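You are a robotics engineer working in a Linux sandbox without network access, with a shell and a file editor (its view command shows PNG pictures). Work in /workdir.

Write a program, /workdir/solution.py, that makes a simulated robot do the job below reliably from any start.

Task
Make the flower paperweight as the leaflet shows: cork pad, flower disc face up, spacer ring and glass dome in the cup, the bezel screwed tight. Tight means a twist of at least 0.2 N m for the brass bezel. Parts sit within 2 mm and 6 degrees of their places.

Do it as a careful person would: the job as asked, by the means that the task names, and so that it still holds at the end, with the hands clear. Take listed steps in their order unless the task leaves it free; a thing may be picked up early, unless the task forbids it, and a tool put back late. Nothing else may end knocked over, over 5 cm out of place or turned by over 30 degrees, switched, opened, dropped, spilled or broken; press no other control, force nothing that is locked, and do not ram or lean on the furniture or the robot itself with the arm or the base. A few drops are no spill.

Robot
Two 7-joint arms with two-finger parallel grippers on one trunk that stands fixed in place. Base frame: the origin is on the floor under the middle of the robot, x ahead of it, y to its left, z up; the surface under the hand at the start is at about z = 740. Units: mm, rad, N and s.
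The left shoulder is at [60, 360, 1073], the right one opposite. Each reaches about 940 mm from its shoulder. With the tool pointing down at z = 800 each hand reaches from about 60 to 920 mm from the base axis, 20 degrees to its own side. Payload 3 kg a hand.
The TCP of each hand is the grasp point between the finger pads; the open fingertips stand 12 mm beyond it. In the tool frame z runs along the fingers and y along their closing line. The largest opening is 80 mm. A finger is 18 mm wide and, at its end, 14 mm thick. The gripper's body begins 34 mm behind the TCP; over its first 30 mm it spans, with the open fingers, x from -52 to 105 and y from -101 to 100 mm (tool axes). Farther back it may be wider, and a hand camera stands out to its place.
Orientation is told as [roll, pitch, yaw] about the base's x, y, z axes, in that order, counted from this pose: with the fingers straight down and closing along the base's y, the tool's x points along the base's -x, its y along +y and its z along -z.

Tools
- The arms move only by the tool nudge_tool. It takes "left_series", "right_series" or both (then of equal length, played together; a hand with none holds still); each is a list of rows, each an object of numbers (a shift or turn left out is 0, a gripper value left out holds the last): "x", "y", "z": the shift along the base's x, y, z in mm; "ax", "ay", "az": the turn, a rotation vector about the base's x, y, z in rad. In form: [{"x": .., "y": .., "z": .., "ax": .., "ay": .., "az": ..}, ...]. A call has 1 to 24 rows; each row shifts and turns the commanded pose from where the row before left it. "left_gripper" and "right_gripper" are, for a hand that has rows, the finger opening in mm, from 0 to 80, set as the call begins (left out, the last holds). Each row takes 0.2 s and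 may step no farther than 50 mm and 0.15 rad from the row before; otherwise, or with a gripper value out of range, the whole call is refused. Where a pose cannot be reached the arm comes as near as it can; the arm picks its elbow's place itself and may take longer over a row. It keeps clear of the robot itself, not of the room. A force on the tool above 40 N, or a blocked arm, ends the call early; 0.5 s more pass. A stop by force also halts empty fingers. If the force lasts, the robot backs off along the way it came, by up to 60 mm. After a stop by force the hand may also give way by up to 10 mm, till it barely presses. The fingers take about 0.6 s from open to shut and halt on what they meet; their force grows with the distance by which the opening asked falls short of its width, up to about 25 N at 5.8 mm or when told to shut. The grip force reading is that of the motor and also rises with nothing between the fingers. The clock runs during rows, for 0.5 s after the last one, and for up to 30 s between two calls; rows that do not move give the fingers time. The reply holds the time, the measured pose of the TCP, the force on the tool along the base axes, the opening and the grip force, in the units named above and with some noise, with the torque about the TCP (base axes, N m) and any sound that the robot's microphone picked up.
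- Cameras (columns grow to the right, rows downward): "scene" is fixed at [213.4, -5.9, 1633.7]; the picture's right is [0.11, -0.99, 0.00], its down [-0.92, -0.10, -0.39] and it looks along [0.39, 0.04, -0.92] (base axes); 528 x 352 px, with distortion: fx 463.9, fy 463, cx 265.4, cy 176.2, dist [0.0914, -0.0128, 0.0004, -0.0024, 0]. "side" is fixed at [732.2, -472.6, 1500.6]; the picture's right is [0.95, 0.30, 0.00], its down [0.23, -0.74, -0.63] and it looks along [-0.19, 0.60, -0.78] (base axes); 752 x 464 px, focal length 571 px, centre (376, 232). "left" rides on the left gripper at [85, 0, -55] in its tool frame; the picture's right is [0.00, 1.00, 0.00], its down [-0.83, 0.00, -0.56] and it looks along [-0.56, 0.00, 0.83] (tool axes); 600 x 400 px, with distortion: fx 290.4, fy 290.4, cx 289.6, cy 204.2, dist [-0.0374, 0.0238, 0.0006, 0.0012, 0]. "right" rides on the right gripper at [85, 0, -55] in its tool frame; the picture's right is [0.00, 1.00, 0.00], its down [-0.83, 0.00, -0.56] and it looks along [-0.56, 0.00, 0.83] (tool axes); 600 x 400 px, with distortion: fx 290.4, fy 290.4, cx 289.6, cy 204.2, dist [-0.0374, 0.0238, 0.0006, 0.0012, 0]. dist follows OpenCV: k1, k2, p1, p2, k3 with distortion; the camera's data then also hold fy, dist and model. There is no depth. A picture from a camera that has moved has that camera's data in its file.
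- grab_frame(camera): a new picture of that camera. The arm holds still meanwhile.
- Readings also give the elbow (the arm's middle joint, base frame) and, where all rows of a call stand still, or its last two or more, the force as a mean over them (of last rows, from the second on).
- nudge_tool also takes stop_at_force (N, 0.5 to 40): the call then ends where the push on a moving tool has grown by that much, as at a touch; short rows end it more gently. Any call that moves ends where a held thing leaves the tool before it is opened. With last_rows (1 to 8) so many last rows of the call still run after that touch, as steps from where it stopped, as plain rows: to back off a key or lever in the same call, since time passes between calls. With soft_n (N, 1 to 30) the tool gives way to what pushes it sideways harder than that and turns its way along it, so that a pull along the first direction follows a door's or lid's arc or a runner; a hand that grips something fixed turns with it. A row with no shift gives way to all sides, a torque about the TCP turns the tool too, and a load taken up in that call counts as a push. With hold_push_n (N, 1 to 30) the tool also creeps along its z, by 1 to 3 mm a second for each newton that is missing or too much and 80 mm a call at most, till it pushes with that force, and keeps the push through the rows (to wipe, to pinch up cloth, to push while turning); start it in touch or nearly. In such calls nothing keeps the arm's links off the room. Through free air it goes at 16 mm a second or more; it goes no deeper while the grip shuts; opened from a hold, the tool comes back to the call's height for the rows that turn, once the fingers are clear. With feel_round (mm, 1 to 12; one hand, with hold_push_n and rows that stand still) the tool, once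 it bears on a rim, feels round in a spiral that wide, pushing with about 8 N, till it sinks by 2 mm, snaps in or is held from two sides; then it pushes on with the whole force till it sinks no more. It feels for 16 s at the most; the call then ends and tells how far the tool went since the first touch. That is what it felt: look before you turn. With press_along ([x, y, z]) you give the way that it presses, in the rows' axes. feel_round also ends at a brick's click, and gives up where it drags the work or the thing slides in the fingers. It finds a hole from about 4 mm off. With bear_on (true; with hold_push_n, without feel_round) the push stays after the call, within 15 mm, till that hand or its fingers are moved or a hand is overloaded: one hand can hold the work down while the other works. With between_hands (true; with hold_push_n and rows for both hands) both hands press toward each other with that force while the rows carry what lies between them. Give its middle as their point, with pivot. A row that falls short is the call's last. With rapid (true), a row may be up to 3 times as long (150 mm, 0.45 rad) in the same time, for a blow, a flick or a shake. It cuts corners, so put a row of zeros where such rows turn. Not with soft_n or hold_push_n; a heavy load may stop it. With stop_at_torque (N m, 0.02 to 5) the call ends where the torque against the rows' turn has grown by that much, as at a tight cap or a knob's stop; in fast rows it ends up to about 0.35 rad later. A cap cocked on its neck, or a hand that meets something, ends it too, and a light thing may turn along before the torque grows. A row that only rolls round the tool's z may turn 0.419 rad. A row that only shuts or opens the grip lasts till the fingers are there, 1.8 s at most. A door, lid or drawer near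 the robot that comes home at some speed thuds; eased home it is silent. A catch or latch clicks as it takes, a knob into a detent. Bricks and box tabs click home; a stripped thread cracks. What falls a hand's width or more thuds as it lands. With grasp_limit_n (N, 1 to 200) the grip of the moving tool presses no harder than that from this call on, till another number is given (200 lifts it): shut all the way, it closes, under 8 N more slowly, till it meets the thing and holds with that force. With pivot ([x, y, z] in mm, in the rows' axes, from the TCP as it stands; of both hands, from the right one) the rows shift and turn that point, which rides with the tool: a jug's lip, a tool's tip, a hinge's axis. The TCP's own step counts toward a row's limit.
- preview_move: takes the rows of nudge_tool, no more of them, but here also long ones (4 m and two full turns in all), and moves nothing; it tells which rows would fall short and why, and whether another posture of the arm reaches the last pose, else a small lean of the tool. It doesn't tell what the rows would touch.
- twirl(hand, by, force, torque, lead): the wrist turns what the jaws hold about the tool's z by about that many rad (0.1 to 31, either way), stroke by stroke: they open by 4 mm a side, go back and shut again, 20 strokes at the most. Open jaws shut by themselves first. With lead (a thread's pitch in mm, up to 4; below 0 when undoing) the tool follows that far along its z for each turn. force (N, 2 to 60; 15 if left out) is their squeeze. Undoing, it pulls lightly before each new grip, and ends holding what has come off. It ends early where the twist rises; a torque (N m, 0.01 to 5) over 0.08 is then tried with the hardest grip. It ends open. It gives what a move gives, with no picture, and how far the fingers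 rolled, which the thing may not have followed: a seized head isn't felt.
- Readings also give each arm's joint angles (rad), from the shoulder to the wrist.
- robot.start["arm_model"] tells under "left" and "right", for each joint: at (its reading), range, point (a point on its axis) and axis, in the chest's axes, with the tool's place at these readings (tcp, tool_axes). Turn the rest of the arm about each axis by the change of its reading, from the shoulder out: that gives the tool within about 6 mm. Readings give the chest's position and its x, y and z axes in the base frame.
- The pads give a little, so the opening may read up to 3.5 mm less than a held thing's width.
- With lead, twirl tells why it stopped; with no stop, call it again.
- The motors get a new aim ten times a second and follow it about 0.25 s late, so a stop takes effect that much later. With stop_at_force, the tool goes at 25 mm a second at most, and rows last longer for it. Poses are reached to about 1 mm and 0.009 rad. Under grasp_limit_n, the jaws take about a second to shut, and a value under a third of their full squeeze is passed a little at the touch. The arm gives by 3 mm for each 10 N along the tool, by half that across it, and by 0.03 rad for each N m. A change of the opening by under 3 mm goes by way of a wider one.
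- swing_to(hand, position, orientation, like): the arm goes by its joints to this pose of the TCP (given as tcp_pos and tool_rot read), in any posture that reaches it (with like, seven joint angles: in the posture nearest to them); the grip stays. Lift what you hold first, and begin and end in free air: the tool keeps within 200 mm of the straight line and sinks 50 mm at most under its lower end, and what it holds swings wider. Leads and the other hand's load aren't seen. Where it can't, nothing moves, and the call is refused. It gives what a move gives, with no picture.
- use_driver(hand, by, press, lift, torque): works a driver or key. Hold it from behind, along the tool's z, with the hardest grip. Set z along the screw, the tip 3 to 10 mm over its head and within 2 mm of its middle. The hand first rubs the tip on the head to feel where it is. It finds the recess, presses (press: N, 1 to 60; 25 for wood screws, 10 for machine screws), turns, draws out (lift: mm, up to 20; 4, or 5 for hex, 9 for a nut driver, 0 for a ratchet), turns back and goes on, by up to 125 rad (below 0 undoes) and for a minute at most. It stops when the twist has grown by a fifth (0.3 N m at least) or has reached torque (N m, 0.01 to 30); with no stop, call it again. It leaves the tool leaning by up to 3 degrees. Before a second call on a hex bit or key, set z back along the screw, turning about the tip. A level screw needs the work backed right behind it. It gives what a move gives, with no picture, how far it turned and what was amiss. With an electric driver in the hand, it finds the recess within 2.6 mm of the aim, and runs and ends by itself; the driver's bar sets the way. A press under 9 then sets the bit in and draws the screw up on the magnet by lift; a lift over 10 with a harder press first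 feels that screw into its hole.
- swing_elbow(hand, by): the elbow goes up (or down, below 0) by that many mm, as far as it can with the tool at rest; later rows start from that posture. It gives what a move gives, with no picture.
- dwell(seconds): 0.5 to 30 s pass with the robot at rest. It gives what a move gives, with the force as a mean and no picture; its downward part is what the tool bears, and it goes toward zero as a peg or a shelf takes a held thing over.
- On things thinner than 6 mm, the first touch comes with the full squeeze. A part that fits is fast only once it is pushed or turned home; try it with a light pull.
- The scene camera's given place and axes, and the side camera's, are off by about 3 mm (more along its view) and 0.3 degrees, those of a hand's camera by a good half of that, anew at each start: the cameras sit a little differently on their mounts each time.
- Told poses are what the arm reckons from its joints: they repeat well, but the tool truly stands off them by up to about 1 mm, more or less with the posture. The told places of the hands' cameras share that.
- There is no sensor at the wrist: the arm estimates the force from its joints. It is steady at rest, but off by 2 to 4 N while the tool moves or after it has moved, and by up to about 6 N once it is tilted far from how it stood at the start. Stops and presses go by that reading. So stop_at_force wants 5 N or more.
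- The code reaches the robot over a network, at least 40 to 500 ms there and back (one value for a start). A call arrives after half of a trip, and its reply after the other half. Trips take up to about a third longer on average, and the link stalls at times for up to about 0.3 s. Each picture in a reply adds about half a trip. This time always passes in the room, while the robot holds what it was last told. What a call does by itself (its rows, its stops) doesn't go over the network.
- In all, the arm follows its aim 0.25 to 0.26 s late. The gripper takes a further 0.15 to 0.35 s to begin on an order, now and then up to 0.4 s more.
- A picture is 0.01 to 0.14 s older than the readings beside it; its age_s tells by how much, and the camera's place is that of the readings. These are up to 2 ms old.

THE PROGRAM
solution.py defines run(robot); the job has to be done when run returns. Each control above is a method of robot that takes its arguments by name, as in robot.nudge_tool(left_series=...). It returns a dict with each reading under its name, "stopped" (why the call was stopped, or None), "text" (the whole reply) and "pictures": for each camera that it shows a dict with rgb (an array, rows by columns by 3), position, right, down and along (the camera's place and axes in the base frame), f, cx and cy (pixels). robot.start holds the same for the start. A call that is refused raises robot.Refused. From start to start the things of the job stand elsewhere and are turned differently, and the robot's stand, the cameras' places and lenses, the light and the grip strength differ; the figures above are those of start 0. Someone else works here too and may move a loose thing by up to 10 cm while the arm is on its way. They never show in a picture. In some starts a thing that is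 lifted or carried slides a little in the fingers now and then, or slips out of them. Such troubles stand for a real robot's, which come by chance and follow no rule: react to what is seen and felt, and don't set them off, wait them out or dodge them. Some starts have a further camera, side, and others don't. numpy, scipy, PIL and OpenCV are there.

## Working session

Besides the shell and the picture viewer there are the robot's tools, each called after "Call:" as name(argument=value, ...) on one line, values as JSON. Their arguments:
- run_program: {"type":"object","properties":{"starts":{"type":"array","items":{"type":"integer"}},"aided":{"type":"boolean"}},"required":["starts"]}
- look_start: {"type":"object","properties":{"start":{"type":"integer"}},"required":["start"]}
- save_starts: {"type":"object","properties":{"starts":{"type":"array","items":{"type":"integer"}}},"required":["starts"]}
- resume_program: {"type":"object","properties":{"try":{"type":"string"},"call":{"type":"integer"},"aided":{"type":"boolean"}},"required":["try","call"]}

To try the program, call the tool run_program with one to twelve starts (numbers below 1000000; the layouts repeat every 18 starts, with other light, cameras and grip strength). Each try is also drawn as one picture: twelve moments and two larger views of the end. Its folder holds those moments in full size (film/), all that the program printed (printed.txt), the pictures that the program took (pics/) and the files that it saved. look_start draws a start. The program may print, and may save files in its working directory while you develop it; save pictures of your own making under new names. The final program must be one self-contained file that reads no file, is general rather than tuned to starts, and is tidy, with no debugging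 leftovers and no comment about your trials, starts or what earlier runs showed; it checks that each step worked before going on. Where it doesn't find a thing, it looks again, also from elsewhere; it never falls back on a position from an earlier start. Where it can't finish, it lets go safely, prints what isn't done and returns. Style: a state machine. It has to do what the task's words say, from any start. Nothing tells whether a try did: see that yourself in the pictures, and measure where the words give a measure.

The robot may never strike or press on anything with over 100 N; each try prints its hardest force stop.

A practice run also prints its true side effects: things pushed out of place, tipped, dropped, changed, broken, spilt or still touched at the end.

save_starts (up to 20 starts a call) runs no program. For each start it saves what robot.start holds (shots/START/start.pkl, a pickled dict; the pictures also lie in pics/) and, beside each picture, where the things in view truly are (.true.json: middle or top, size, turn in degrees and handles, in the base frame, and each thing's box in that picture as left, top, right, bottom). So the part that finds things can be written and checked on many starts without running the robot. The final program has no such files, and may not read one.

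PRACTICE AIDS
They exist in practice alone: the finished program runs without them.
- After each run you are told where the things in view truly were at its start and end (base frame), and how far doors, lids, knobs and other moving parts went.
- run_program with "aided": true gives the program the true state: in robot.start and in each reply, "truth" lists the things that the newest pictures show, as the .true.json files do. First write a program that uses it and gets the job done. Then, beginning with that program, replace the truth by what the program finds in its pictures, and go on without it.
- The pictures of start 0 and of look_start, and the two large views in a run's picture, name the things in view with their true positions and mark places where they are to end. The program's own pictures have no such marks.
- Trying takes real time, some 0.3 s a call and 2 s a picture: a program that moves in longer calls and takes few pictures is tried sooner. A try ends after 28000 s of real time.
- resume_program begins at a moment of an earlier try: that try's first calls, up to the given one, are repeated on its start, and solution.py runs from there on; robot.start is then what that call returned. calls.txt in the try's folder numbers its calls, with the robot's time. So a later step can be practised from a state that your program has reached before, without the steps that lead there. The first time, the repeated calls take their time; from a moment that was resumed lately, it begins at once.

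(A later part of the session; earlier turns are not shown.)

```bash
cd /workdir && cat src/c_vision.py
```

```text
# ---------------------------------------------------------------- seeing


def direction(angle):
    return np.stack([np.cos(angle), np.sin(angle), np.zeros_like(angle)], -1)


def wrap(angle):
    return (angle + np.pi) % (2 * np.pi) - np.pi


def at_height(point, z):
    return np.array([point[0], point[1], z], float)


def ramp(value, zero, one):
    return np.clip((value - zero) / (one - zero), 0, 1)


def log_colour(rgb):
    """Red and blue against green, and the lightness."""
    red, green, blue = np.moveaxis(np.log(np.maximum(rgb, 0) + 8), -1, 0)
    return np.stack([red - green, blue - green, green], -1)


class View:
    """A picture with its camera. Colours are judged against the table's, which cancels the light's cast."""

    TINTS = {  # middle and spread of red and blue
        "table": (0.0, 0.0, 0.13, 0.12),
        "glass": (0.05, -0.04, 0.16, 0.16),
        "cork": (0.49, -0.57, 0.14, 0.17),
        "brass": (0.45, -1.15, 0.25, 0.45),
        "purple": (0.8, 0.62, 0.35, 0.4),
        "grey": (0.21, -0.19, 0.15, 0.16),
        "marble": (0.13, -0.33, 0.11, 0.15),
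    }

    def __init__(self, picture, shift=0.0):
        self.rgb = np.asarray(picture["rgb"], np.float32)
        self.pos = np.array(picture["position"], float) + shift
        self.axes = np.float32([picture["right"], picture["down"], picture["along"]])
        self.f = np.float32([picture["f"], picture.get("fy", picture["f"])])
        self.c = np.float32([picture["cx"], picture["cy"]])
        self.dist = np.float32(picture.get("dist", np.zeros(5)))
        self.open = np.zeros(self.rgb.shape[:2], np.uint8)
        self.open[2:-2, 2:-2] = 1
        self.table = self.table_colour()
        self.field = self.edge_field()

    def hide(self, corners):
        """Leave out what a convex body with these corners covers."""
        cv2.fillConvexPoly(self.open, cv2.convexHull(self.project(corners).astype(np.int32)), 0)
        self.field[self.open == 0] = 0

    def brass(self):
        """The same view with only the brass left in it, rid of all that shows in the glass."""
        view = copy(self)
        view.rgb = np.dstack([np.maximum(self.rgb[..., 0] - self.rgb[..., 2], 0)] * 3)
        view.field = view.edge_field() * self.open[..., None]
        return view

    def project(self, points):
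        x, y, z = np.tensordot(self.axes, np.float32(points - self.pos), (1, -1))
        x, y = np.clip(np.array([x, y]) / np.maximum(z, 1), -2, 2)
        k1, k2, p1, p2, k3 = self.dist
        r2 = x * x + y * y
        g = 1 + r2 * (k1 + r2 * (k2 + r2 * k3))
        u = x * g + 2 * p1 * x * y + p2 * (r2 + 2 * x * x)
        v = y * g + p1 * (r2 + 2 * y * y) + 2 * p2 * x * y
        return np.stack([u * self.f[0] + self.c[0], v * self.f[1] + self.c[1]], -1)

    def facing(self, place, normal):
        """The cosine of the angle at which a surface is seen."""
        return normal @ (self.pos - place) / np.linalg.norm(self.pos - place)

    def sees(self, uv):
        height, width = self.open.shape
        return self.open[np.clip(uv[..., 1], 0, height - 1).astype(int), np.clip(uv[..., 0], 0, width - 1).astype(int)] > 0

    def sample(self, uv):
        uv = np.asarray(uv, np.float32)
        return cv2.remap(self.rgb, uv[..., 0], uv[..., 1], cv2.INTER_CUBIC, borderMode=cv2.BORDER_REPLICATE)

    def table_colour(self):
        colours = log_colour(cv2.blur(self.rgb, (5, 5))[::4, ::4]).reshape(-1, 3)
        blueness = colours[:, 1] - colours[:, 0]
        blueness[colours[:, 0] > 0.1] = -1
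        return np.median(colours[blueness > np.percentile(blueness, 95) - 0.14], 0)

    def edge_field(self):
        """Each pixel's edge direction, as the doubled angle; faint and strong edges count nearly alike."""
        smooth = cv2.GaussianBlur(self.rgb, (0, 0), 0.8)
        gx, gy = cv2.Sobel(smooth, -1, 1, 0) / 8, cv2.Sobel(smooth, -1, 0, 1) / 8
        xx, yy, xy = (gx * gx).sum(2), (gy * gy).sum(2), (gx * gy).sum(2)
        energy = xx + yy
        return np.dstack([xx - yy, 2 * xy]) / (energy + 6 * np.sqrt(energy) + 6)[..., None]

    def tint(self, name, uv):
        """How well a sheet of pixels agrees with a tint, from 0 to 1."""
        rgb = self.sample(uv)
        red, blue, light = np.moveaxis(log_colour(rgb) - self.table, -1, 0)
        if name in ("dark line", "bright line"):
            ridge = light - cv2.GaussianBlur(light, (0, 0), 4.0 / CELL)
            return ramp(ridge if name == "bright line" else -ridge, 0.02, 0.15)
        mid_red, mid_blue, wide_red, wide_blue = self.TINTS["grey" if name == "white" else name]
        match = np.exp(-(((red - mid_red) / wide_red) ** 2 + ((blue - mid_blue) / wide_blue) ** 2) ** 2)
        if name == "white":
            match *= ramp(light, -0.1, 0.2)
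        glare = ramp(rgb[..., :2].min(-1), 235, 250)
        return np.maximum(match, glare * {"white": 1.0, "brass": 0.5, "marble": 0.3}.get(name, 0.0))


@dataclass
class Pose:
    place: np.ndarray
    normal: np.ndarray
    share: float  # of the outline that lies on edges
    overturned: bool = False

    @property
    def tilt(self):
        return np.arccos(min(self.normal[2], 1.0))

    @property
    def leans(self):
        return self.tilt > 0.1

    @property
    def downhill(self):
        return np.arctan2(self.normal[1], self.normal[0])


def plane_axes(normal, toward):
    ahead = toward - normal * (toward @ normal)
    ahead /= np.linalg.norm(ahead)
    return np.array([ahead, np.cross(normal, ahead), normal])


def outline(view, place, edges, normal=UP, count=96):
    """Offsets and tangents of the circles that the camera sees of a round thing."""
    to_camera = view.pos - place
    angles = (np.arange(count) + 0.5) * 2 * np.pi / count
    radial = direction(angles) @ plane_axes(normal, to_camera)
    offsets, tangents = [], []
    for radius, height, half in edges:
        near = radial @ to_camera > min(radius, radial[0] @ to_camera / 2)
        beside = ~near & (np.cos(angles) > -0.5)
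        keep = {"all": near | ~near, "far": ~near, "near": near, "sides": beside}[half]
        offsets.append(radius * radial[keep] + height * normal)
        tangents.append(np.cross(normal, radial[keep]))
    return np.vstack(offsets), np.vstack(tangents)


def nearest_edges(view, points, tangents, reach):
    """Per outline point: its pixel, the way across the outline, how far off the edge lies, and its strength."""
    uv = view.project(points)
    along = view.project(points + 0.1 * tangents) - uv
    along /= np.linalg.norm(along, axis=1, keepdims=True) + 1e-9
    across = along[:, ::-1] * [1, -1]
    steps = np.arange(-reach - 0.75, reach + 0.76, 0.25)
    grid = uv[:, None] + steps[None, :, None] * across[:, None]
    colour = sum(view.sample(grid + s * along[:, None]) for s in (-1.2, 0, 1.2)) / 3
    slope, steps = np.linalg.norm(colour[:, 6:] - colour[:, :-6], axis=2), steps[3:-3]
    rows = np.arange(len(uv))
    k = np.argmax(slope * np.exp(-0.5 * (steps / reach) ** 2), 1)
    for _ in range(4):
        k = np.clip(k, 1, len(steps) - 2)
        low, mid, high = slope[rows, k - 1], slope[rows, k], slope[rows, k + 1]
        peak = mid >= np.maximum(low, high)
        k = k + np.where(high > low, 1, -1) * ~peak
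    good = peak & (mid > 6) & view.sees(uv)
    offset = steps[k] + 0.125 * (low - high) / np.minimum(low - 2 * mid + high, -1e-3)
    return uv, across, offset * good, good * np.minimum(mid / 30, 1)


def fit_outline(view, place, edges, normal=UP, free=3):
    """Pull the outline onto the picture's edges: along x and y (free 2), z too (3), and by tilting (5)."""
    place = np.array(place, float)
    for reach in (3, 2, 1.5, 1.5):
        offsets, tangents = outline(view, place, edges, normal)
        uv, across, off, strength = nearest_edges(view, place + offsets, tangents, reach)
        moves = [np.broadcast_to(axis, offsets.shape) for axis in np.eye(3)]
        moves += [np.cross(axis, offsets) / 20 for axis in np.eye(3)[:2]]
        slopes = np.stack([((view.project(place + offsets + 0.05 * m) - uv) * across).sum(1) / 0.05 for m in moves[:free]], 1)
        step, weight = np.zeros(5), strength
        for scale in np.linspace(reach, max(reach / 4, 0.4), 6):
            step[:free] = np.linalg.solve(slopes.T @ (slopes * weight[:, None]) + 0.01 * np.eye(free), slopes.T @ (weight * off))
            miss = off - slopes @ step[:free]
            weight = strength / (1 + (miss / scale) ** 2) ** 2
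        place += step[:3]
        normal = Rot.from_rotvec([step[3] / 20, step[4] / 20, 0]).apply(normal)
    hits = np.sum((strength > 0) & (np.abs(miss) < 0.7))
    return Pose(place, normal, hits / max(view.sees(uv).sum(), 0.7 * len(uv)))


def agreement(view, places, edges, normal, count=48):
    """How well the picture's edges run along the outline, at each of some places that lie close together."""
    middle = places.mean(0)
    offsets, tangents = outline(view, middle, edges, normal, count)
    along = view.project(middle + offsets + 0.1 * tangents) - view.project(middle + offsets)
    twice = 2 * np.arctan2(along[:, 1], along[:, 0])
    uv = view.project(places[:, None] + offsets)
    field = cv2.remap(view.field, uv[..., 0], uv[..., 1], cv2.INTER_LINEAR)
    return -(field[..., 0] * np.cos(twice) + field[..., 1] * np.sin(twice)).mean(1)


def locate(view, guess, edges, span=7.0, heights=(0.0,), normals=(UP,), free=3, step=0.5):
    """The pose, within span of the guess, in which the outline agrees best with the picture."""
    steps = np.arange(-span, span + 0.01, step)
    places = guess + np.stack(np.meshgrid(steps, steps, heights), -1).reshape(-1, 3)
    best = []
    for normal in normals:
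        score = agreement(view, places, edges, normal)
        best.append((score.max(), places[score.argmax()], normal))
    _, place, normal = max(best, key=lambda entry: entry[0])
    return fit_outline(view, place, edges, normal, free)


def chart_of(near, far, right, left):
    return np.stack(np.meshgrid(np.arange(near, far, CELL), np.arange(right, left, CELL), [0.0], indexing="ij"), -1)[:, :, 0]


def normals_at(tilts, ways):
    return [np.cos(tilt) * UP + np.sin(tilt) * way for tilt in tilts for way in direction(np.arange(ways) * 2 * np.pi / ways)]


CELL = 2.0
CHART = chart_of(380, 1000, -520, 520)
PATCH = chart_of(-80, 81, -80, 81)


def band_mean(image, inner, outer):
    steps = np.arange(-np.ceil(outer / CELL), np.ceil(outer / CELL) + 1) * CELL
    radius = np.hypot(steps[:, None], steps)
    kernel = ramp(radius, inner - CELL / 2, inner + CELL / 2) * ramp(radius, outer + CELL / 2, outer - CELL / 2)
    return np.maximum(cv2.filter2D(image.astype(np.float32), -1, kernel / kernel.sum()), 0)


def likeness(view, part, foot, chart=CHART):
    """How much each cell of the chart looks like the part standing at that height, and whether it is seen."""
    uv = view.project(chart + (foot + part.colours_at) * UP)
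    score = np.prod([band_mean(view.tint(tint, uv), inner, outer) for inner, outer, tint in part.colours], 0)
    return score, band_mean(view.sees(uv), 0, part.radius + 2) > 0.9


def own_colours(view, part, place, normal=UP):
    """How much the part's own face, without its surroundings, looks as it should."""
    part = replace(part, colours=tuple(band for band in part.colours if band[0] < part.radius))
    score, _ = likeness(view, part, 0.0, place + PATCH @ plane_axes(normal, view.pos - place))
    return score[len(score) // 2, len(score) // 2]


def has_colours(view, part, place, normal=UP):
    return own_colours(view, part, place, normal) > 0.08


def recognise(view, part, guess, span, depth, normal=UP):
    """The part's pose close by the guess, or None. With no depth it lies level at the guess's height."""
    view = view.brass() if part.by_brass else view
    pose = locate(view, guess, part.edges, span, np.arange(-depth, depth + 0.1, 1.5), (normal,), free=3 if depth else 2)
    if depth and (part.disc or pose.leans):
        aslant = fit_outline(view, pose.place, part.edges, normal, free=5)
        if aslant.share < 0.7:
            aslant = locate(view, guess, part.edges, 14.0, np.arange(-12, 13, 3.0), normals_at((0.15, 0.3, 0.45, 0.6), 12), free=5, step=1.0)
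        if max(aslant.tilt, pose.tilt) > 0.05 and aslant.share > pose.share:
            pose = aslant
    print("   see", part.name, round(pose.share, 2), np.round(pose.place, 1), round(np.degrees(pose.tilt), 1))  #DBG
    return pose if pose.share > (0.7 if pose.leans else 0.62) else None


def candidates(views, part, foot, allowed, count=3):
    """The places that look most like the part in all the views together."""
    total, seen_by = 0.0, 0.0
    for view in views:
        score, seen = likeness(view, part, foot)
        total, seen_by = total + cv2.dilate(score * seen, np.ones((3, 3))), seen_by + seen
    score = cv2.blur(total / np.maximum(seen_by, 1.5), (3, 3)) * allowed
    for _ in range(count):
        cell = np.unravel_index(score.argmax(), score.shape)
        yield CHART[cell] + foot * UP, score[cell]
        score = score * (np.linalg.norm(CHART - CHART[cell], axis=2) > 20)


def showing(views, part, place):
    border = place + part.radius * direction(np.arange(8) * np.pi / 4)
    return [view for view in views if view.sees(view.project(border)).all()]


def surest(findings):
    return max(findings, key=lambda finding: finding[1], default=(None, 0.0))


def search(views, part, floors):
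    """The likeliest pose of the part, and how sure that is. Floors are heights, each with its cells of the chart."""
    findings, edge_views = [], [view.brass() if part.by_brass else view for view in views]
    for foot, allowed in floors.items():
        for place, colour in candidates(views, part, foot, allowed):
            if fits := [locate(view, place, part.edges, 6.0, free=2) for view in showing(edge_views, part, place)]:
                shares = np.array([fit.share for fit in fits])
                place = np.average([fit.place for fit in fits], 0, shares ** 4 + 1e-6)
                findings.append((Pose(place, UP, shares.mean()), colour * shares.mean() ** 2))
    return surest(findings)


def search_aslant(views, part, near, floor):
    """The likeliest pose of a part that leans on something close by a place, and how sure that is."""
    guesses = []
    for normal in normals_at(np.arange(0.33, 1.45, 0.12), 28):
        middle = at_height(near, floor + part.radius * np.hypot(*normal[:2]))
        places, score = middle + PATCH.reshape(-1, 3), np.zeros(PATCH.shape[:2])
        for view in views:
            if weight := ramp(view.facing(middle, normal), 0.1, 0.4):
                score += weight * cv2.dilate(agreement(view, places, part.edges, normal, 20).reshape(score.shape), np.ones((2, 2)))
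        guesses.append((score.max(), places[score.argmax()], normal))
    findings, tried = [], []
    for _, place, normal in sorted(guesses, key=lambda guess: -guess[0]):
        if any(np.linalg.norm(place - other) < 15 for other in tried):
            continue
        tried.append(place)
        facing = [view for view in showing(views, part, place) if view.facing(place, normal) > 0.3]
        if fits := [locate(view, place, part.edges, 3.0, normals=(normal,), free=5) for view in facing]:
            scores = [own_colours(view, part, fit.place, fit.normal) * fit.share ** 2 for view, fit in zip(facing, fits)]
            findings.append((Pose(place, normal, np.mean([fit.share for fit in fits])), np.sum(scores) / (len(fits) + 1)))
    return surest(findings)


def search_any_way(views, part, floors, fell_at):
    """Like search, for a part that may be overturned, or lean on something near where it fell."""
    findings = []
    for leans_from, side in product([None] if fell_at is None else [None, TABLE, TABLE + MARBLE_TOP], both_ways_up(part)):
        pose, score = search(views, side, floors) if leans_from is None else search_aslant(views, side, fell_at, leans_from)
        if pose:
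            findings.append((replace(pose, overturned=side is not part), score))
            if pose.share > 0.7 and score > 0.15:
                break
    return surest(findings)


def leaflet_foot(views):
    """The line where the leaflet stands on the table: the way it faces away from us, and its distance."""
    white, seen = 0.0, 0.0
    for view in views:
        uv = view.project(CHART + TABLE * UP)
        white, seen = white + view.tint("white", uv) * view.sees(uv), seen + view.sees(uv)
    use = (seen > 0) & (np.abs(CHART[..., 1]) < 300) & (CHART[..., 0] > 600)
    white, cells = white[use] / seen[use], CHART[use]
    best = (0.0, None)
    for away in direction(np.radians(np.arange(-20.0, 20.5))):
        rows = np.bincount((cells @ away / CELL).astype(int), white) * CELL
        rise = np.convolve(rows, np.r_[np.ones(6), -np.ones(6)] / 6, "same")
        long_enough = np.flatnonzero(rise > 110)
        if len(long_enough):
            k = long_enough[0] + np.argmax(rise[long_enough[0]:long_enough[0] + 10])
            best = max(best, (rise[k], (away, k * CELL)), key=lambda entry: entry[0])
    return best[1]


def bare_table(views):
    """The cells of the chart that some view shows as bare table."""
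    bare = 0.0
    for view in views:
        uv = view.project(CHART + TABLE * UP)
        bare = np.maximum(bare, cv2.blur(view.tint("table", uv) * view.sees(uv), (2, 2)))
    return bare > 0.5


def base_turn(views, cup, near=None):
    """The way from the cup to the name plate, from the marble's silhouette against the table."""
    near_end, far_end, half = MARBLE
    along, across = np.linspace(near_end + 5, far_end - 5, 24), np.linspace(5 - half, half - 5, 10)
    border = np.array([(x, side * half, 0, side) for x in along for side in (-1, 1)]
                      + [(end, y, np.sign(end), 0) for y in across for end in (near_end, far_end)])
    turns = np.radians(np.arange(0, 360, 0.5)) if near is None else near + np.radians(np.arange(-40, 40, 0.25))
    ahead, left = direction(turns)[:, None], direction(turns + np.pi / 2)[:, None]
    points = cup + border[:, :1] * ahead + border[:, 1:2] * left
    outward = border[:, 2:3] * ahead + border[:, 3:] * left
    score = 0.0
    for view in views:
        facing = ((view.pos - points) * outward).sum(-1, keepdims=True) > 0
        silhouette = points + np.where(facing, -RIM_TOP, MARBLE_TOP - RIM_TOP) * UP
        for gap in (1.0, 2.0, 4.0):
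            outer, inner = view.project(silhouette + gap * outward), view.project(silhouette - gap * outward)
            contrast = view.tint("table", outer) - view.tint("table", inner)
            score = score + (contrast * view.sees(outer) * view.sees(inner)).mean(1)
    return wrap(turns[np.argmax(score)])


def rest_turn(views, disc):
    """The direction of the rails under a disc."""
    turns = np.radians(np.arange(-90.0, 90.0))
    rails = np.array([(way * x, y) for way in (-1, 1) for x in range(26, 120, 3) for y in (-14, -11, -8, 8, 11, 14)])
    points = disc + rails[:, :1] * direction(turns)[:, None] + rails[:, 1:] * direction(turns + np.pi / 2)[:, None]
    score = 0.0
    for view in views:
        uv = view.project(points)
        score = score + (view.tint("cork", uv) * view.sees(uv)).mean(1)
    return turns[np.argmax(score)]


def leaf_turn(view, place):
    """The way along the flower's stem, from the bud to the leaf."""
    turns = np.radians(np.arange(360.0))
    uv = view.project(place + FLOWER.height * UP + np.arange(11, 17.6, 0.5)[:, None, None] * direction(turns))
    red, blue, light = np.moveaxis(log_colour(view.sample(uv)), -1, 0)
    paper_red, paper_blue = np.median(red[-4:]), np.median(blue[-4:])
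    paper_light = cv2.morphologyEx(np.tile(light, 3), cv2.MORPH_CLOSE, np.ones((1, 61)))[:, 360:720]
    green = (ramp(paper_light - light, 0.15, 0.7) * ramp(paper_blue - blue + paper_red - red, -0.15, 0.15)).sum(0)

    def middle(turn, width):
        for _ in range(3):
            off = wrap(turns - turn)
            weight = green * (np.abs(off) < width)
            turn += (weight @ off) / max(weight.sum(), 1e-6)
        return turn

    leaf = middle(turns[np.argmax(np.convolve(np.tile(green, 3), np.ones(41), "same")[360:720])], 0.6)
    return wrap((leaf + middle(leaf + np.pi, 0.3) - np.pi) / 2)
```

```bash
cd /workdir && cat src/d_hand.py src/e_bench.py
```

```text
# ---------------------------------------------------------------- the arms


class Stopped(Exception):
    """A move ended early or fell short."""


class Lost(Exception):
    """A thing is not where it was."""


def attitude(yaw, lean=0.0):
    """The tool's turn from straight down; with lean the fingers point away from the camera's side."""
    return Rot.from_euler("xyz", [0.0, -lean, yaw])


def tips_from_grip(yaw, lean):
    """From the grip point to the middle of the fingertips: leaning fingers grip near their low edge."""
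    return 5.0 * ramp(lean, 0.0, 0.1) * direction(yaw) + FINGER * np.sin(abs(lean)) * UP


class Hand:
    """One arm, steered by a yaw, a lean and its grip point, which is level with the fingers' lowest edge."""

    STILL = {"x": 0.0}

    def __init__(self, robot, side):
        self.robot, self.side = robot, side
        self.sign = 1.0 if side == "left" else -1.0
        self.shoulder = np.add(robot.start["chest position"], robot.start["arm_model"][side]["point"][0])
        self.mount = np.zeros(3)  # how far the camera sits from its told place, in the tool's axes
        self.rim = TABLE + RIM_TOP  # the cup's height as this arm reckons it
        self.calibrated = False
        self.yaw = self.lean = 0.0
        self.tipped = np.zeros(3)  # a turn on top of yaw and lean, for pointing sideways
        self.read(robot.start)
        self.resync()

    def read(self, reply):
        def reading(name):
            return np.array(reply[f"{self.side}_{name}"], float)

        self.rot = Rot.from_euler("xyz", reading("tool_rot"))
        self.tips = reading("tcp_pos") - TIP * self.rot.apply(UP)
        self.force, self.width = reading("ft_force"), float(reading("width"))
        self.twist = reading("ft_torque")[2]  #DBG
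        self.stopped = reply.get("stopped")

    @property
    def point(self):
        return self.tips - Rot.from_rotvec(self.tipped).apply(tips_from_grip(self.yaw, self.lean))

    def resync(self):
        _, pitch, yaw = self.rot.as_euler("xyz")
        self.yaw, self.lean = self.yaw + wrap(yaw - self.yaw), -pitch
        self.tipped = (self.rot * attitude(self.yaw, self.lean).inv()).as_rotvec()
        self.aim, self.aim_rot = self.point, self.rot

    def bearing(self, point):
        return np.arctan2(point[1] - self.shoulder[1], point[0] - self.shoulder[0])

    def stretch(self, point, yaw, lean):
        """The distance from the shoulder to the wrist; the arm is straight at 719."""
        axis = np.cos(lean) * UP - np.sin(lean) * direction(yaw)
        gap = self.shoulder - (point + tips_from_grip(yaw, lean) + 219.0 * axis)
        return np.hypot(np.linalg.norm(np.cross(gap, axis), axis=-1) - 88.0, (gap * axis).sum(-1))

    def reaches(self, point, yaw, lean):
        wrist = self.sign * (yaw - self.bearing(point))
        return (self.stretch(point, yaw, lean) < 701) & (wrist > -3.4) & (wrist < 1.6)

    def rows_to(self, point, yaw=None, lean=None, step=35.0, tip=0.0):
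        """The rows that lead straight to a pose; tip turns all of it about the base's x."""
        start = np.r_[self.aim, self.yaw, self.lean, self.tipped]
        end = np.r_[point, self.yaw if yaw is None else yaw, self.lean if lean is None else lean, tip, 0, 0]
        length, turn, tipping = map(np.linalg.norm, np.split(end - start, (3, 5)))
        poses = np.linspace(start, end, 1 + int(max(1, np.ceil(length / step), np.ceil((turn + tipping) / 0.13))))
        tipped = Rot.from_rotvec(poses[:, 5:])
        rots = tipped * Rot.concatenate([attitude(*pose[3:5]) for pose in poses])
        tcps = poses[:, :3] + tipped.apply([tips_from_grip(*pose[3:5]) for pose in poses]) + TIP * rots.apply(UP)
        self.aim, (self.yaw, self.lean), self.tipped, self.aim_rot = end[:3], end[3:5], end[5:], rots[-1]
        steps = np.hstack([np.diff(tcps, axis=0), (rots[1:] * rots[:-1].inv()).as_rotvec()])
        return [dict(zip(("x", "y", "z", "ax", "ay", "az"), row)) for row in steps.tolist()]

    def send(self, rows, opening=None, **options):
        if opening is not None:
            options[f"{self.side}_gripper"] = float(opening)
        for k in range(0, len(rows), 24):
            try:
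                self.read(self.robot.nudge_tool(**{f"{self.side}_series": rows[k:k + 24]}, **options))
            except self.robot.Refused as refusal:
                self.stopped = f"refused: {refusal}"
            if self.stopped:
                self.resync()
                raise Stopped(self.stopped)

    def move(self, point, yaw=None, lean=None, step=35.0, opening=None, tip=0.0):
        """Go straight through free air, and make sure of having arrived."""
        for _ in range(2):
            self.send(self.rows_to(point, yaw, lean, step, tip) + [self.STILL], opening)
            off, turned = np.linalg.norm(self.point - point), (self.rot * self.aim_rot.inv()).magnitude()
            if off < 3.5 and turned < 0.03:
                return
            print("   again", np.round(self.point - point, 1), np.round((self.rot * self.aim_rot.inv()).as_rotvec(), 3))  #DBG
            yaw, lean, opening = self.yaw, self.lean, None
            self.resync()
        raise Stopped(f"the {self.side} hand fell short")

    def rise(self, z, step=35.0):
        if self.aim[2] < z - 1:
            self.send(self.rows_to(at_height(self.aim, min(self.aim[2] + 6, z)), step=3.0) + self.rows_to(at_height(self.aim, z), step=step))

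    def grip(self, opening, **options):
        self.send([self.STILL], opening, **options)

    def settle(self, point, within, hop=3.0):
        """Hop onto a place till the reading agrees; the joints don't follow very small steps."""
        aim = np.array(point, float)
        for _ in range(5):
            self.send(self.rows_to(aim + hop * UP) + [self.STILL] + self.rows_to(aim, step=1.5) + [self.STILL] * 2)
            error = self.point - point
            if (np.abs(error) <= within).all():
                break
            aim -= 0.7 * np.clip(error, -1.5, 1.5)
        print("   settle", _, np.round(error, 2), np.round((self.rot * self.aim_rot.inv()).as_rotvec(), 3))  #DBG

    def lower(self, z, gently=True):
        """Go down to z; true if something was met on the way."""
        line = self.aim, self.aim_rot, self.yaw, self.lean, self.tipped
        try:
            self.send(self.rows_to(at_height(self.aim, z), step=1.0 if gently else 5.0), stop_at_force=5.0 if gently else 9.0)
        except Stopped as stop:
            if "as much as was asked" not in str(stop):
                raise
            _, self.aim_rot, self.yaw, self.lean, self.tipped = line
            self.aim = at_height(line[0], self.point[2])
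            return True
        return False

    def feel(self, expected, beyond=9.0):
        """The height at which something is met, gently over the last stretch; None if nothing is."""
        if self.aim[2] > expected + 6 and self.lower(expected + 4, gently=False):
            self.send(self.rows_to(self.aim + 4 * UP))
            expected, beyond = self.aim[2] - 4, 9.0
        if not self.lower(expected - beyond):
            return None
        print("   felt", np.round(self.point, 2), self.force)  #DBG
        return self.point[2]

    def press(self, push, rest):
        """From a touch, build up a downward push, easing the sideways load that comes with it."""
        for _ in range(1 + int(push / 8)):
            load = self.force - rest
            shift = np.r_[np.clip(0.2 * load[:2], -2, 2), np.clip(0.3 * (load[2] - push), -5, 5)]
            self.send(self.rows_to(self.aim + shift, step=2.0) + [self.STILL] * 3)

    def turn(self, turn, step, twist=None):
        """Turn about the upright by steps; with a twist given, true as soon as that is met."""
        yaws = self.yaw + np.linspace(0, turn, int(np.ceil(abs(turn) / step)) + 1)[1:]
        try:
            self.send([row for yaw in yaws for row in self.rows_to(self.aim, yaw)], **({"stop_at_torque": twist} if twist else {}))
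        except Stopped as stop:
            if "torque grew" not in str(stop):
                raise
            return True
        return False

    def look(self):
        picture = self.robot.grab_frame(camera=self.side)["pictures"][self.side]
        fingers = [[(x * (9 + 3 * root), side * (self.width / 2 + y * (16 + 17 * root)), 46 * root)
                    for x, y, root in product((-1, 1), (0, 1), (0, 1))] for side in (-1, 1)]
        view = View(picture, self.rot.apply(self.mount))
        for corners in fingers:
            view.hide(self.tips + self.rot.apply(corners))
        return view


# ---------------------------------------------------------------- planning

HOVER = TABLE + 77.0  # fingertips at this height pass over everything but the leaflet
YAWS = np.radians(np.arange(-250.0, 250.0, 2.5))
LEANS = (0.0, 0.1, 0.18, 0.26, 0.34)
BODY = np.array(list(product((-105.0, 52.0), (-101.0, 101.0), (46.0,))))  # the gripper's low corners: ahead, left, up
LEAFLET_SLOPE = 0.55  # it leans back by at least this much for each mm of height
RIM_OPENING = 47.0  # the fingertips then clear the dome and stand on the rim or the bezel


@dataclass
class Stance:
    hand: Hand
    yaw: float
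    lean: float
    cost: float


def opening_for(part):
    return min(2 * part.radius + 20, 80.0)


def cheapest(stances):
    return min((stance for stance in stances if np.isfinite(stance.cost)), key=lambda stance: stance.cost, default=None)


def best_yaw(hand, lean, costs):
    k = np.argmin(costs)
    return Stance(hand, YAWS[k], lean, costs[k])


class Bench:
    """What is known of the table, and where a hand fits in among the things on it."""

    def __init__(self):
        self.leaflet = None  # the way it faces away, and its distance
        self.bare = None  # the chart of bare table
        self.cup = None  # the middle of the rim
        self.turn = None  # the way from the cup to the name plate
        self.poses = {}  # of the loose parts
        self.rails = {}  # their direction, under the discs that lie on the rest
        self.leaf = 0.0  # the way that the flower's leaf points
        self.blocked = []  # places and yaws where the fingers met something
        self.fell_at = None  # where the part whose turn it is last left the fingers
        self.placed = []
        self.lid = 0.0  # the bezel's top above the rim

    def take_stock(self, views, loose, needed, sure):
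        """Find everything anew in these views; false if the leaflet, the cup or the needed part is missing."""
        self.leaflet = leaflet_foot(views) or self.leaflet
        if self.leaflet is None:
            return False
        allowed = CHART @ self.leaflet[0] < self.leaflet[1] - 15
        self.bare = bare_table(views) & allowed
        cup, score = search(views, self.cup_model(), {TABLE + RIM_TOP: allowed})
        print("   cup", cup and np.round(cup.place), round(score, 3), "leaflet", self.leaflet[1])  #DBG
        if score < 0.3 * sure:
            return False
        self.cup = cup.place if self.cup is None else at_height(cup.place, self.cup[2])
        self.turn = base_turn(views, cup.place)
        self.poses.clear()
        along, across, _ = np.moveaxis((CHART - self.cup) @ attitude(self.turn).as_matrix(), -1, 0)
        floors = {TABLE: allowed, TABLE + REST_TOP: allowed, TABLE + RIM_TOP: np.hypot(along, across) < CUP.radius,
                  TABLE + MARBLE_TOP: (along > 0) & (along < MARBLE[1]) & (abs(across) < MARBLE[2])}
        for part in loose:
            if part is needed:
                pose, score = search_any_way(views, part, floors, self.fell_at)
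            else:
                pose, score = search(views, part, {TABLE + REST_TOP * part.disc: allowed})
            print("  ", part.name, pose and np.round(pose.place), round(score, 3))  #DBG
            if score > (sure if part is needed else 0.08):
                self.note(part, pose, views)
        return needed in self.poses or needed not in loose

    def note(self, part, pose, views):
        self.poses[part] = pose
        self.rails.pop(part, None)
        if views and part.disc and abs(pose.place[2] - TABLE - REST_TOP) < 4 and not pose.leans:
            self.rails[part] = rest_turn(views, pose.place)
        if views and part is FLOWER:
            self.leaf = leaf_turn(min(views, key=lambda view: np.linalg.norm(view.pos - pose.place)), pose.place)

    def cup_model(self):
        """The cup as it looks with what is in it now."""
        if BEZEL in self.placed:
            return replace(CUP, edges=((20.2, self.lid - 0.5, "near"), (28.5, self.lid - 0.5, "sides")), by_brass=True)
        if DOME in self.placed:
            return replace(CUP, edges=((22.55, 0, "near"), (25.85, 0, "sides")), by_brass=True)
        return CUP

    def obstacles(self, but):
        """The middle of the top and the radius of each upright cylinder that is in the way."""
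        for part, pose in self.poses.items():
            if part is not but:
                yield pose.place + part.height * UP, part.radius
        if but is not CUP:
            yield self.cup, CUP.radius
            for along, across in product(np.linspace(MARBLE[0] + 10, MARBLE[1] - 10, 6), (10 - MARBLE[2], 0.0, MARBLE[2] - 10)):
                yield self.cup + attitude(self.turn).apply([along, across, MARBLE_TOP - RIM_TOP]), 13.0
            if DOME in self.placed:
                yield self.cup + (DOME.seat + DOME.height) * UP, DOME.grip_width / 2

    def fits(self, hand, point, yaw, lean, opening=80.0, but=None):
        """Whether the hand can stand there without touching anything; yaw may be an array."""
        ahead = np.cos(lean) * direction(yaw) + np.sin(lean) * UP
        left = direction(yaw + np.pi / 2)
        axes = np.stack([ahead, left, np.cross(ahead, left)], -2)
        tips = point + tips_from_grip(yaw, lean)
        shut, span = but.grip_width / 2 - 3 if but else 0.0, opening / 2 + FINGER_THICK
        corners = tips[..., None, :] + np.vstack([BODY, list(product((-FINGER, FINGER), (-span, span), (0,)))]) @ axes
        away, distance = self.leaflet
        fits = hand.reaches(point, yaw, lean) & (corners @ away < distance - 12 + LEAFLET_SLOPE * (corners[..., 2] - TABLE)).all(-1)
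        for top, radius in self.obstacles(but):
            x, y, z = np.moveaxis((axes @ (top - tips)[..., None])[..., 0], -1, 0)
            under_body = (x > BODY[:, 0].min() - radius) & (x < BODY[:, 0].max() + radius) & (abs(y) < BODY[:, 1].max() + radius)
            by_fingers = np.hypot(np.maximum(abs(x) - FINGER, 0), abs(y) - np.clip(abs(y), shut, span + 0.4 * np.maximum(z, 0))) < radius + 2
            fits &= ~(under_body & (z + radius * np.sin(lean) > BODY[0, 2] - 4)) & ~(by_fingers & (top[2] > point[2] + 2))
        return fits

    def effort(self, hand, point, lean, opening, but, yaw=YAWS):
        """What each yaw costs there: infinite where the hand doesn't fit."""
        cost = 12 * lean + 0.3 * abs(yaw - hand.bearing(point)) + 1.5 * ramp(hand.stretch(point, yaw, lean), 675, 701)
        return np.where(self.fits(hand, point, yaw, lean, opening, but), cost, np.inf)

    def bare_share(self, points):
        cells = np.rint((points - CHART[0, 0])[..., :2] / CELL).astype(int).clip(0, np.array(self.bare.shape) - 1)
        return self.bare[cells[..., 0], cells[..., 1]].mean(-1)

    def pick_effort(self, hand, part, lean):
        pose = self.poses[part]
        opening = opening_for(part)
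        point = pose.place + part.grip_height * UP
        if pose.leans:  # the fingers feel their way down past what it leans on
            point = at_height(point + 6 * direction(pose.downhill), max(point[2], TABLE + MARBLE_TOP))
        cost = self.effort(hand, point, lean, opening, part)
        prints = np.array(list(product((-FINGER, 0, FINGER), np.outer((-1, 1), opening / 2 + np.array([0, 7, 14])).ravel())))
        prints = point + prints[:, :1] * direction(YAWS)[:, None] + prints[:, 1:] * direction(YAWS + np.pi / 2)[:, None]
        cost += 2 * (1 - self.bare_share(prints))
        if pose.leans:  # best with the camera on the side that it faces
            askew = abs(wrap(2 * (YAWS - pose.downhill))) / 2
            cost += np.where(askew < np.radians(17), 10 * askew + 20 * lean + 8 * (np.cos(YAWS - pose.downhill) > 0), np.inf)
        elif part in self.rails:
            askew = abs(wrap(2 * (YAWS - self.rails[part]))) / 2
            cost += np.where(askew < np.radians(17), 2 * askew, np.inf)
        for place, yaw in self.blocked:
            if np.linalg.norm((place - pose.place)[:2]) < 10:
                cost += 8 * (np.cos(2 * (YAWS - yaw)) > 0.5)
        return cost

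    def place_effort(self, hand, part, lean, yaw=YAWS):
        return self.effort(hand, self.cup, lean, opening_for(part), CUP, yaw)

    def flower_turns(self, leaf):
        """The turns, either way round, that bring the leaf to where the leaflet shows it."""
        return wrap(self.turn + LEAF - leaf) + 2 * np.pi * np.arange(-1, 2)

    def plan_pick(self, hands, part, at_work=None):
        """The best stance for taking the part; one that can go on to the cup is worth much more."""
        stances = []
        for hand, lean in product(hands, LEANS):
            if self.poses[part].leans or self.poses[part].overturned:
                onward = 0.0
            elif part is FLOWER:
                onward = np.min([self.place_effort(hand, part, lean, YAWS + turn) for turn in self.flower_turns(self.leaf)], 0)
            else:
                onward = self.place_effort(hand, part, lean).min()
            cost = self.pick_effort(hand, part, lean) + np.minimum(onward, 12.0) + 1.5 * (hand is not at_work)
            stances.append(best_yaw(hand, lean, cost))
        return cheapest(stances)

    def plan_place(self, hand, part):
        """The stance in which the hand can set what it holds into the cup, or None."""
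        if part is FLOWER:
            return cheapest(Stance(hand, yaw, hand.lean, self.place_effort(hand, part, hand.lean, yaw))
                            for yaw in hand.yaw + self.flower_turns(self.leaf))
        return cheapest([best_yaw(hand, hand.lean, self.place_effort(hand, part, hand.lean) + 0.4 * abs(YAWS - hand.yaw))])

    def plan_turning(self, hands, point, but, sweep):
        """A stance from which the hand can turn by half the sweep either way."""
        halves = np.linspace(-sweep / 2, sweep / 2, 7)
        return cheapest(best_yaw(hand, lean, np.max([self.effort(hand, point, lean, 64.0, but, YAWS + half) for half in halves], 0))
                        for hand, lean in product(hands, LEANS))

    def plan_spot(self, hands, hand, part):
        """A bare spot where the hand can leave the part, and from which a hand can take it to the cup."""
        taker = cheapest(best_yaw(other, lean, self.place_effort(other, part, lean)) for other, lean in product(hands, LEANS))
        room = cv2.distanceTransform(self.bare.astype(np.uint8), cv2.DIST_L2, 5)[::5, ::5] * CELL
        spots = CHART[::5, ::5] + TABLE * UP
        for top, radius in self.obstacles(part):
            room = np.minimum(room, np.linalg.norm((spots - top)[..., :2], axis=-1) - radius)
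        detour = np.linalg.norm(spots - hand.aim, axis=-1) + np.linalg.norm(spots - self.cup, axis=-1)
        cost = np.where(room > part.radius + 15, detour - 8 * np.minimum(room, part.radius + 35), np.inf)
        for k in np.argsort(cost, axis=None)[:np.isfinite(cost).sum()]:
            spot = spots.reshape(-1, 3)[k]
            if taker and taker.hand.stretch(spot, taker.hand.bearing(spot), 0.0) > 680:
                continue
            stance = cheapest([best_yaw(hand, hand.lean, self.effort(hand, spot, hand.lean, opening_for(part), part) + 0.4 * abs(YAWS - hand.yaw))])
            if stance:
                return spot, stance
        return None, None

    def route(self, hand, point, yaw, lean):
        """Waypoints to a pose: straight there, or by way of the near side where that is in the way."""
        start, end = np.r_[hand.aim, hand.yaw, hand.lean], np.r_[point, yaw, lean]
        for retreat in (0.0, 60.0, 120.0, 180.0):
            back = np.r_[-retreat * self.leaflet[0], 0, 0]
            poses = np.linspace(start + back, end + back, 12)[1:-1]
            if all(self.fits(hand, at_height(pose, max(pose[2], HOVER)), pose[3], pose[4], but=CUP) for pose in poses):
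                return [start + back, end + back, end] if retreat else [end]
        return [end]
```

```bash
cd /workdir && sed -n 1,290p src/f_job.py
```

```text
# ---------------------------------------------------------------- the job

VANTAGES = ((555, 170), (680, 170), (560, 340), (460, 170))  # of the left hand; the right one's are mirrored
VANTAGE_HEIGHT = TABLE + 250.0
PARKED = (450, 450)
MEETING = np.array([520.0, 0.0, TABLE + 240.0])  # where one hand passes a part to the other
STROKE = 1.5  # how far the fingers turn the bezel at a time
SCREWED_DOWN = 5.9  # the bezel's top above the rim
RUN_PUSH, TIGHT_PUSH = 15.0, 28.0
TIGHT = 0.28  # N m: the twist asked for, with a margin for the reading


class State(Enum):
    SURVEY = auto()
    CHOOSE = auto()
    CALIBRATE = auto()
    PICK = auto()
    PLACE = auto()
    TURN_OVER = auto()
    SET_ASIDE = auto()
    CHECK = auto()
    SWEEP_IN = auto()
    ORIENT = auto()
    SCREW = auto()
    UNDO = auto()
    TIGHTEN = auto()
    RECOVER = auto()
    DONE = auto()
    FAILED = auto()


TRIES = {State.SURVEY: 7, State.CHOOSE: 20, State.PICK: 12, State.PLACE: 12, State.ORIENT: 12, State.SCREW: 40, State.UNDO: 2}


class Job:
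    """The state machine. Each state is the method of its name, and returns the next state."""

    def __init__(self, robot):
        self.hands = [Hand(robot, "left"), Hand(robot, "right")]
        self.hand = self.hands[0]  # the one at work
        self.bench = Bench()
        self.stance = None
        self.holding = False
        self.unchecked = False  # the part may be in the cup, but that hasn't been confirmed
        self.lids = []  # the bezel's height before each light stroke
        self.trouble = None

    @property
    def part(self):
        """The part whose turn it is, or None when all are in."""
        return next((part for part in ORDER if part not in self.bench.placed), None)

    def run(self):
        state, visits = State.SURVEY, Counter()
        while state not in (State.DONE, State.FAILED):
            visits[state, self.part] += 1
            if visits[state, self.part] > TRIES.get(state, 6):
                state = self.fail(f"the step {state.name} keeps failing")
                break
            print(state.name, self.part and self.part.name, self.hand.side); self.state = state.name  #DBG
            try:
                state = getattr(self, state.name.lower())()
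            except Stopped as stop:
                print(f"Stopped in {state.name}: {stop}")
                state = State.RECOVER
            except (Lost, cv2.error, np.linalg.LinAlgError):
                state = State.SURVEY
        self.withdraw()
        if state is State.DONE:
            print(f"The paperweight is assembled; its bezel is down on its seat and withstands a twist of {TIGHT} N m.")
        else:
            undone = [f"the {part.name} is not in place" for part in ORDER if part not in self.bench.placed]
            print(f"Not finished, as {self.trouble}: {', '.join(undone + ['the bezel is not tight'])}.")

    def fail(self, trouble):
        self.trouble = trouble
        return State.FAILED

    # ---- moves and looks that the states share

    def park(self, hand):
        place = np.array([PARKED[0], hand.sign * PARKED[1], VANTAGE_HEIGHT])
        if np.linalg.norm(hand.aim - place) > 10:
            self.travel(hand, place, 0.0, 0.0)

    def take(self, hand):
        """Put a hand to work, with the other out of its way."""
        for other in self.hands:
            if other is not hand:
                self.park(other)
        self.hand = hand

    def travel(self, hand, point, yaw, lean, opening=None):
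        """Rise, cross the table and go on to the point. A held part is kept low, so it can't fall far."""
        height = HOVER
        if self.holding and hand is self.hand and DOME not in self.bench.placed:
            height = self.bench.cup[2] + 8 + self.part.grip_height
        hand.rise(height)
        end = at_height(point, height) if self.holding and hand is self.hand else point
        for pose in self.bench.route(hand, end, yaw, lean) if self.bench.leaflet else [np.r_[end, yaw, lean]]:
            hand.move(pose[:3], pose[3], pose[4], opening=opening)
        if end is not point:
            hand.move(point)

    def hover(self, point, stance, opening=None):
        self.take(stance.hand)
        self.travel(stance.hand, at_height(point, HOVER), stance.yaw, stance.lean, opening)

    def see_cup(self, view, span=8.0):
        """Bring the cup's place up to date; false if it isn't where it was."""
        bench, hand = self.bench, self.hand
        depth = 6.0 if not hand.calibrated else 0.0 if DOME in bench.placed else 1.5
        pose = recognise(view, bench.cup_model(), at_height(bench.cup, hand.rim), span, depth)
        if pose is None or abs(pose.place[2] - hand.rim) > depth + 3:
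            return False
        bench.cup = pose.place
        if hand.calibrated:
            hand.rim += 0.3 * (pose.place[2] - hand.rim)
        bench.turn = base_turn([view], bench.cup, near=bench.turn)
        return True

    def see_part(self, view, part):
        """Bring a loose part's pose up to date; false if it isn't where it was."""
        known, poses = self.bench.poses[part], []
        for side in both_ways_up(part):
            pose = recognise(view, side, known.place, 10.0, 3.0 if self.hand.calibrated and not known.leans else 6.0, known.normal)
            if pose and pose.place[2] > TABLE - 6 and (not part.disc or has_colours(view, side, pose.place, pose.normal)):
                poses.append(replace(pose, overturned=side is not part))
        if poses:
            self.bench.note(part, max(poses, key=lambda pose: pose.share), [view])
        return bool(poses)

    def look_twice(self, see):
        """Try a look, and if it shows nothing another from a little farther back."""
        hand = self.hand
        if see(hand.look()):
            return True
        start = hand.aim
        hand.move(start - 25 * direction(hand.bearing(start)))
        found = see(hand.look())
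        hand.move(start)
        return found

    def see_held(self, view):
        """The pose of the part in the fingers, which is then left out of the view."""
        hand, part = self.hand, self.part
        pose = recognise(view, part, hand.point - part.grip_height * UP, 6.0, 3.0 if part.disc else 7.5)
        if pose is not None and part is FLOWER:
            pose.overturned = not has_colours(view, part, pose.place, pose.normal)
            self.bench.leaf = leaf_turn(view, pose.place)
        foot = hand.point - part.grip_height * UP if pose is None else pose.place
        border = (part.radius + 1) * direction(np.arange(24) * np.pi / 12)
        view.hide(np.vstack([foot + border - UP, foot + border + part.height * UP]))
        return pose

    def grips(self, hand):
        return -4.0 < hand.width - self.part.grip_width < 7.0

    def check_grip(self):
        if not self.grips(self.hand):
            raise Stopped(f"the {self.part.name} is not in the fingers")

    def reach_past_prop(self, pose):
        """Bring the fingertips below the middle of a leaning part, edging downhill till they clear what it leans on."""
        hand, depth = self.hand, max(pose.place[2] - 5.0, TABLE + 2.0)
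        for shift in (3.0, 6.0, 9.0):
            hand.move(at_height(pose.place + shift * direction(pose.downhill), min(hand.aim[2] + 4, HOVER)), step=3.0)
            if hand.feel(depth, beyond=0.0) is None:
                return
            hand.move(hand.aim + UP)

    def let_go(self, opening):
        self.hand.grip(opening)
        self.holding, self.bench.fell_at = False, self.hand.point
        self.hand.rise(HOVER)

    def resume(self):
        """The state that goes on from what is known now."""
        if self.holding:
            return State.PLACE
        if self.part is None:
            return State.SCREW
        return State.CHECK if self.unchecked else State.CHOOSE

    def withdraw(self):
        """Set down what is held, and take both hands well clear."""
        try:
            if self.holding and self.set_aside() is not State.CHOOSE:
                self.hand.feel(TABLE)
                self.let_go(80.0)
            for hand in sorted(self.hands, key=lambda hand: hand.aim[2]):
                self.park(hand)
        except Stopped as stop:
            print(f"Stopped while withdrawing: {stop}")

    # ---- the states

    def survey(self):
        """Look over the table from above, from more places until the cup and the next part are found."""
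        views = []
        for count, (x, y) in enumerate(VANTAGES, 1):
            for hand in sorted(self.hands, key=lambda hand: hand.aim[2]):
                if not (self.holding and hand is self.hand):
                    self.travel(hand, np.array([x, hand.sign * y, VANTAGE_HEIGHT]), 0.0, 0.0, opening=80.0)
                    views.append(hand.look())
                elif count == 1:
                    self.travel(hand, np.array([x, hand.sign * (y + 110), HOVER]), -0.4 * hand.sign, hand.lean)
                    self.see_held(view := hand.look())
                    views.append(view)
            loose = [part for part in ORDER if part not in self.bench.placed and not (part is self.part and (self.holding or self.unchecked))]
            if count > 1 and self.bench.take_stock(views, loose, self.part, sure=0.1 if count < len(VANTAGES) else 0.04):
                if self.part in loose and np.linalg.norm((self.bench.poses[self.part].place - self.bench.cup)[:2]) < 30:
                    self.unchecked = True
                    del self.bench.poses[self.part]
                return self.resume()
        return self.fail("the base, the leaflet or the next part can't be found")

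    def choose(self):
        """Plan the next pick. Hands that will be needed are calibrated first, while the cup is still open."""
        bench = self.bench
        if self.part not in bench.poses:
            return State.SURVEY
        plans = [bench.plan_pick(self.hands, self.part, self.hand)]
        plans += [bench.plan_pick(self.hands, part) for part in bench.poses if part is not self.part]
        if plans[0] is None:
            return self.fail(f"no hand can get at the {self.part.name}")
        for plan in plans[::-1]:
            if plan and not plan.hand.calibrated:
                self.stance = plan
                return State.CALIBRATE
        self.stance = plans[0]
        return State.PICK

    def calibrate(self):
        """Find where the hand's camera really sits, from two turned views of one thing and a touch on the rim."""
        bench, hand = self.bench, self.stance.hand
        for part in [CUP, *(part for part in ORDER if part in bench.poses)]:
            place = bench.cup if part is CUP else bench.poses[part].place
            stance = bench.plan_turning([hand], place if part is CUP else at_height(place, HOVER), part, 1.2)
            if stance:
                break
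        else:
            hand.calibrated = True
            return self.resume()
        height, equations, seen = TABLE + RIM_TOP if part is CUP else place[2], [], []
        for turn in (0.6, -0.6):
            self.hover(place, replace(stance, yaw=stance.yaw + turn), opening=64.0)
            if not self.look_twice(self.see_cup if part is CUP else lambda view: self.see_part(view, part)):
                return State.SURVEY
            place = bench.cup if part is CUP else bench.poses[part].place
            equations.append(np.hstack([-hand.rot.as_matrix(), np.eye(3)[:, :2]]))
            seen.append(place - height * UP)
        solution = np.linalg.lstsq(np.vstack(equations), np.concatenate(seen), rcond=None)[0]
        print("   mount", np.round(solution, 2))  #DBG
        if np.linalg.norm(solution[:3]) > 9:
            return State.CALIBRATE
        place[:] = *solution[3:], height
        if part is CUP:
            hand.move(at_height(place, HOVER), opening=RIM_OPENING)
            felt = hand.feel(height + bench.lid)
            hand.rise(HOVER)
            if felt is None or abs(felt - bench.lid - height) > 4:
                return State.CALIBRATE
            solution[2] += felt - bench.lid - height
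            place[2] = hand.rim = felt - bench.lid
        hand.mount, hand.calibrated = solution[:3], True
        return self.resume()

    def pick(self):
        bench, part, hand = self.bench, self.part, self.stance.hand
        self.hover(bench.poses[part].place, self.stance, opening_for(part))
        faces_away = bench.poses[part].leans and np.cos(hand.yaw - bench.poses[part].downhill) > 0
        if not self.look_twice(lambda view: self.see_part(view, part) or faces_away):
            return State.SURVEY
        stance = bench.plan_pick(self.hands, part, hand)
        if stance is None or stance.hand is not hand:
            return State.CHOOSE
        pose = bench.poses[part]
        print("   stance", round(stance.yaw, 2), stance.lean, round(stance.cost, 1), round(hand.stretch(pose.place, stance.yaw, stance.lean)))  #DBG
        self.hover(pose.place, stance)
        floor = pose.place[2] - REST_TOP * (part in bench.rails)
        grip_height = both_ways_up(part)[pose.overturned].grip_height
        felt = None if pose.leans else hand.feel(max(floor, TABLE), beyond=9.0 if floor < TABLE + 6 else 4.0)
        if pose.leans:
            self.reach_past_prop(pose)
        elif felt is not None and felt > max(floor, TABLE) + 3:
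            bench.blocked.append((pose.place, stance.yaw))
            hand.rise(HOVER)
            return State.CHOOSE
```

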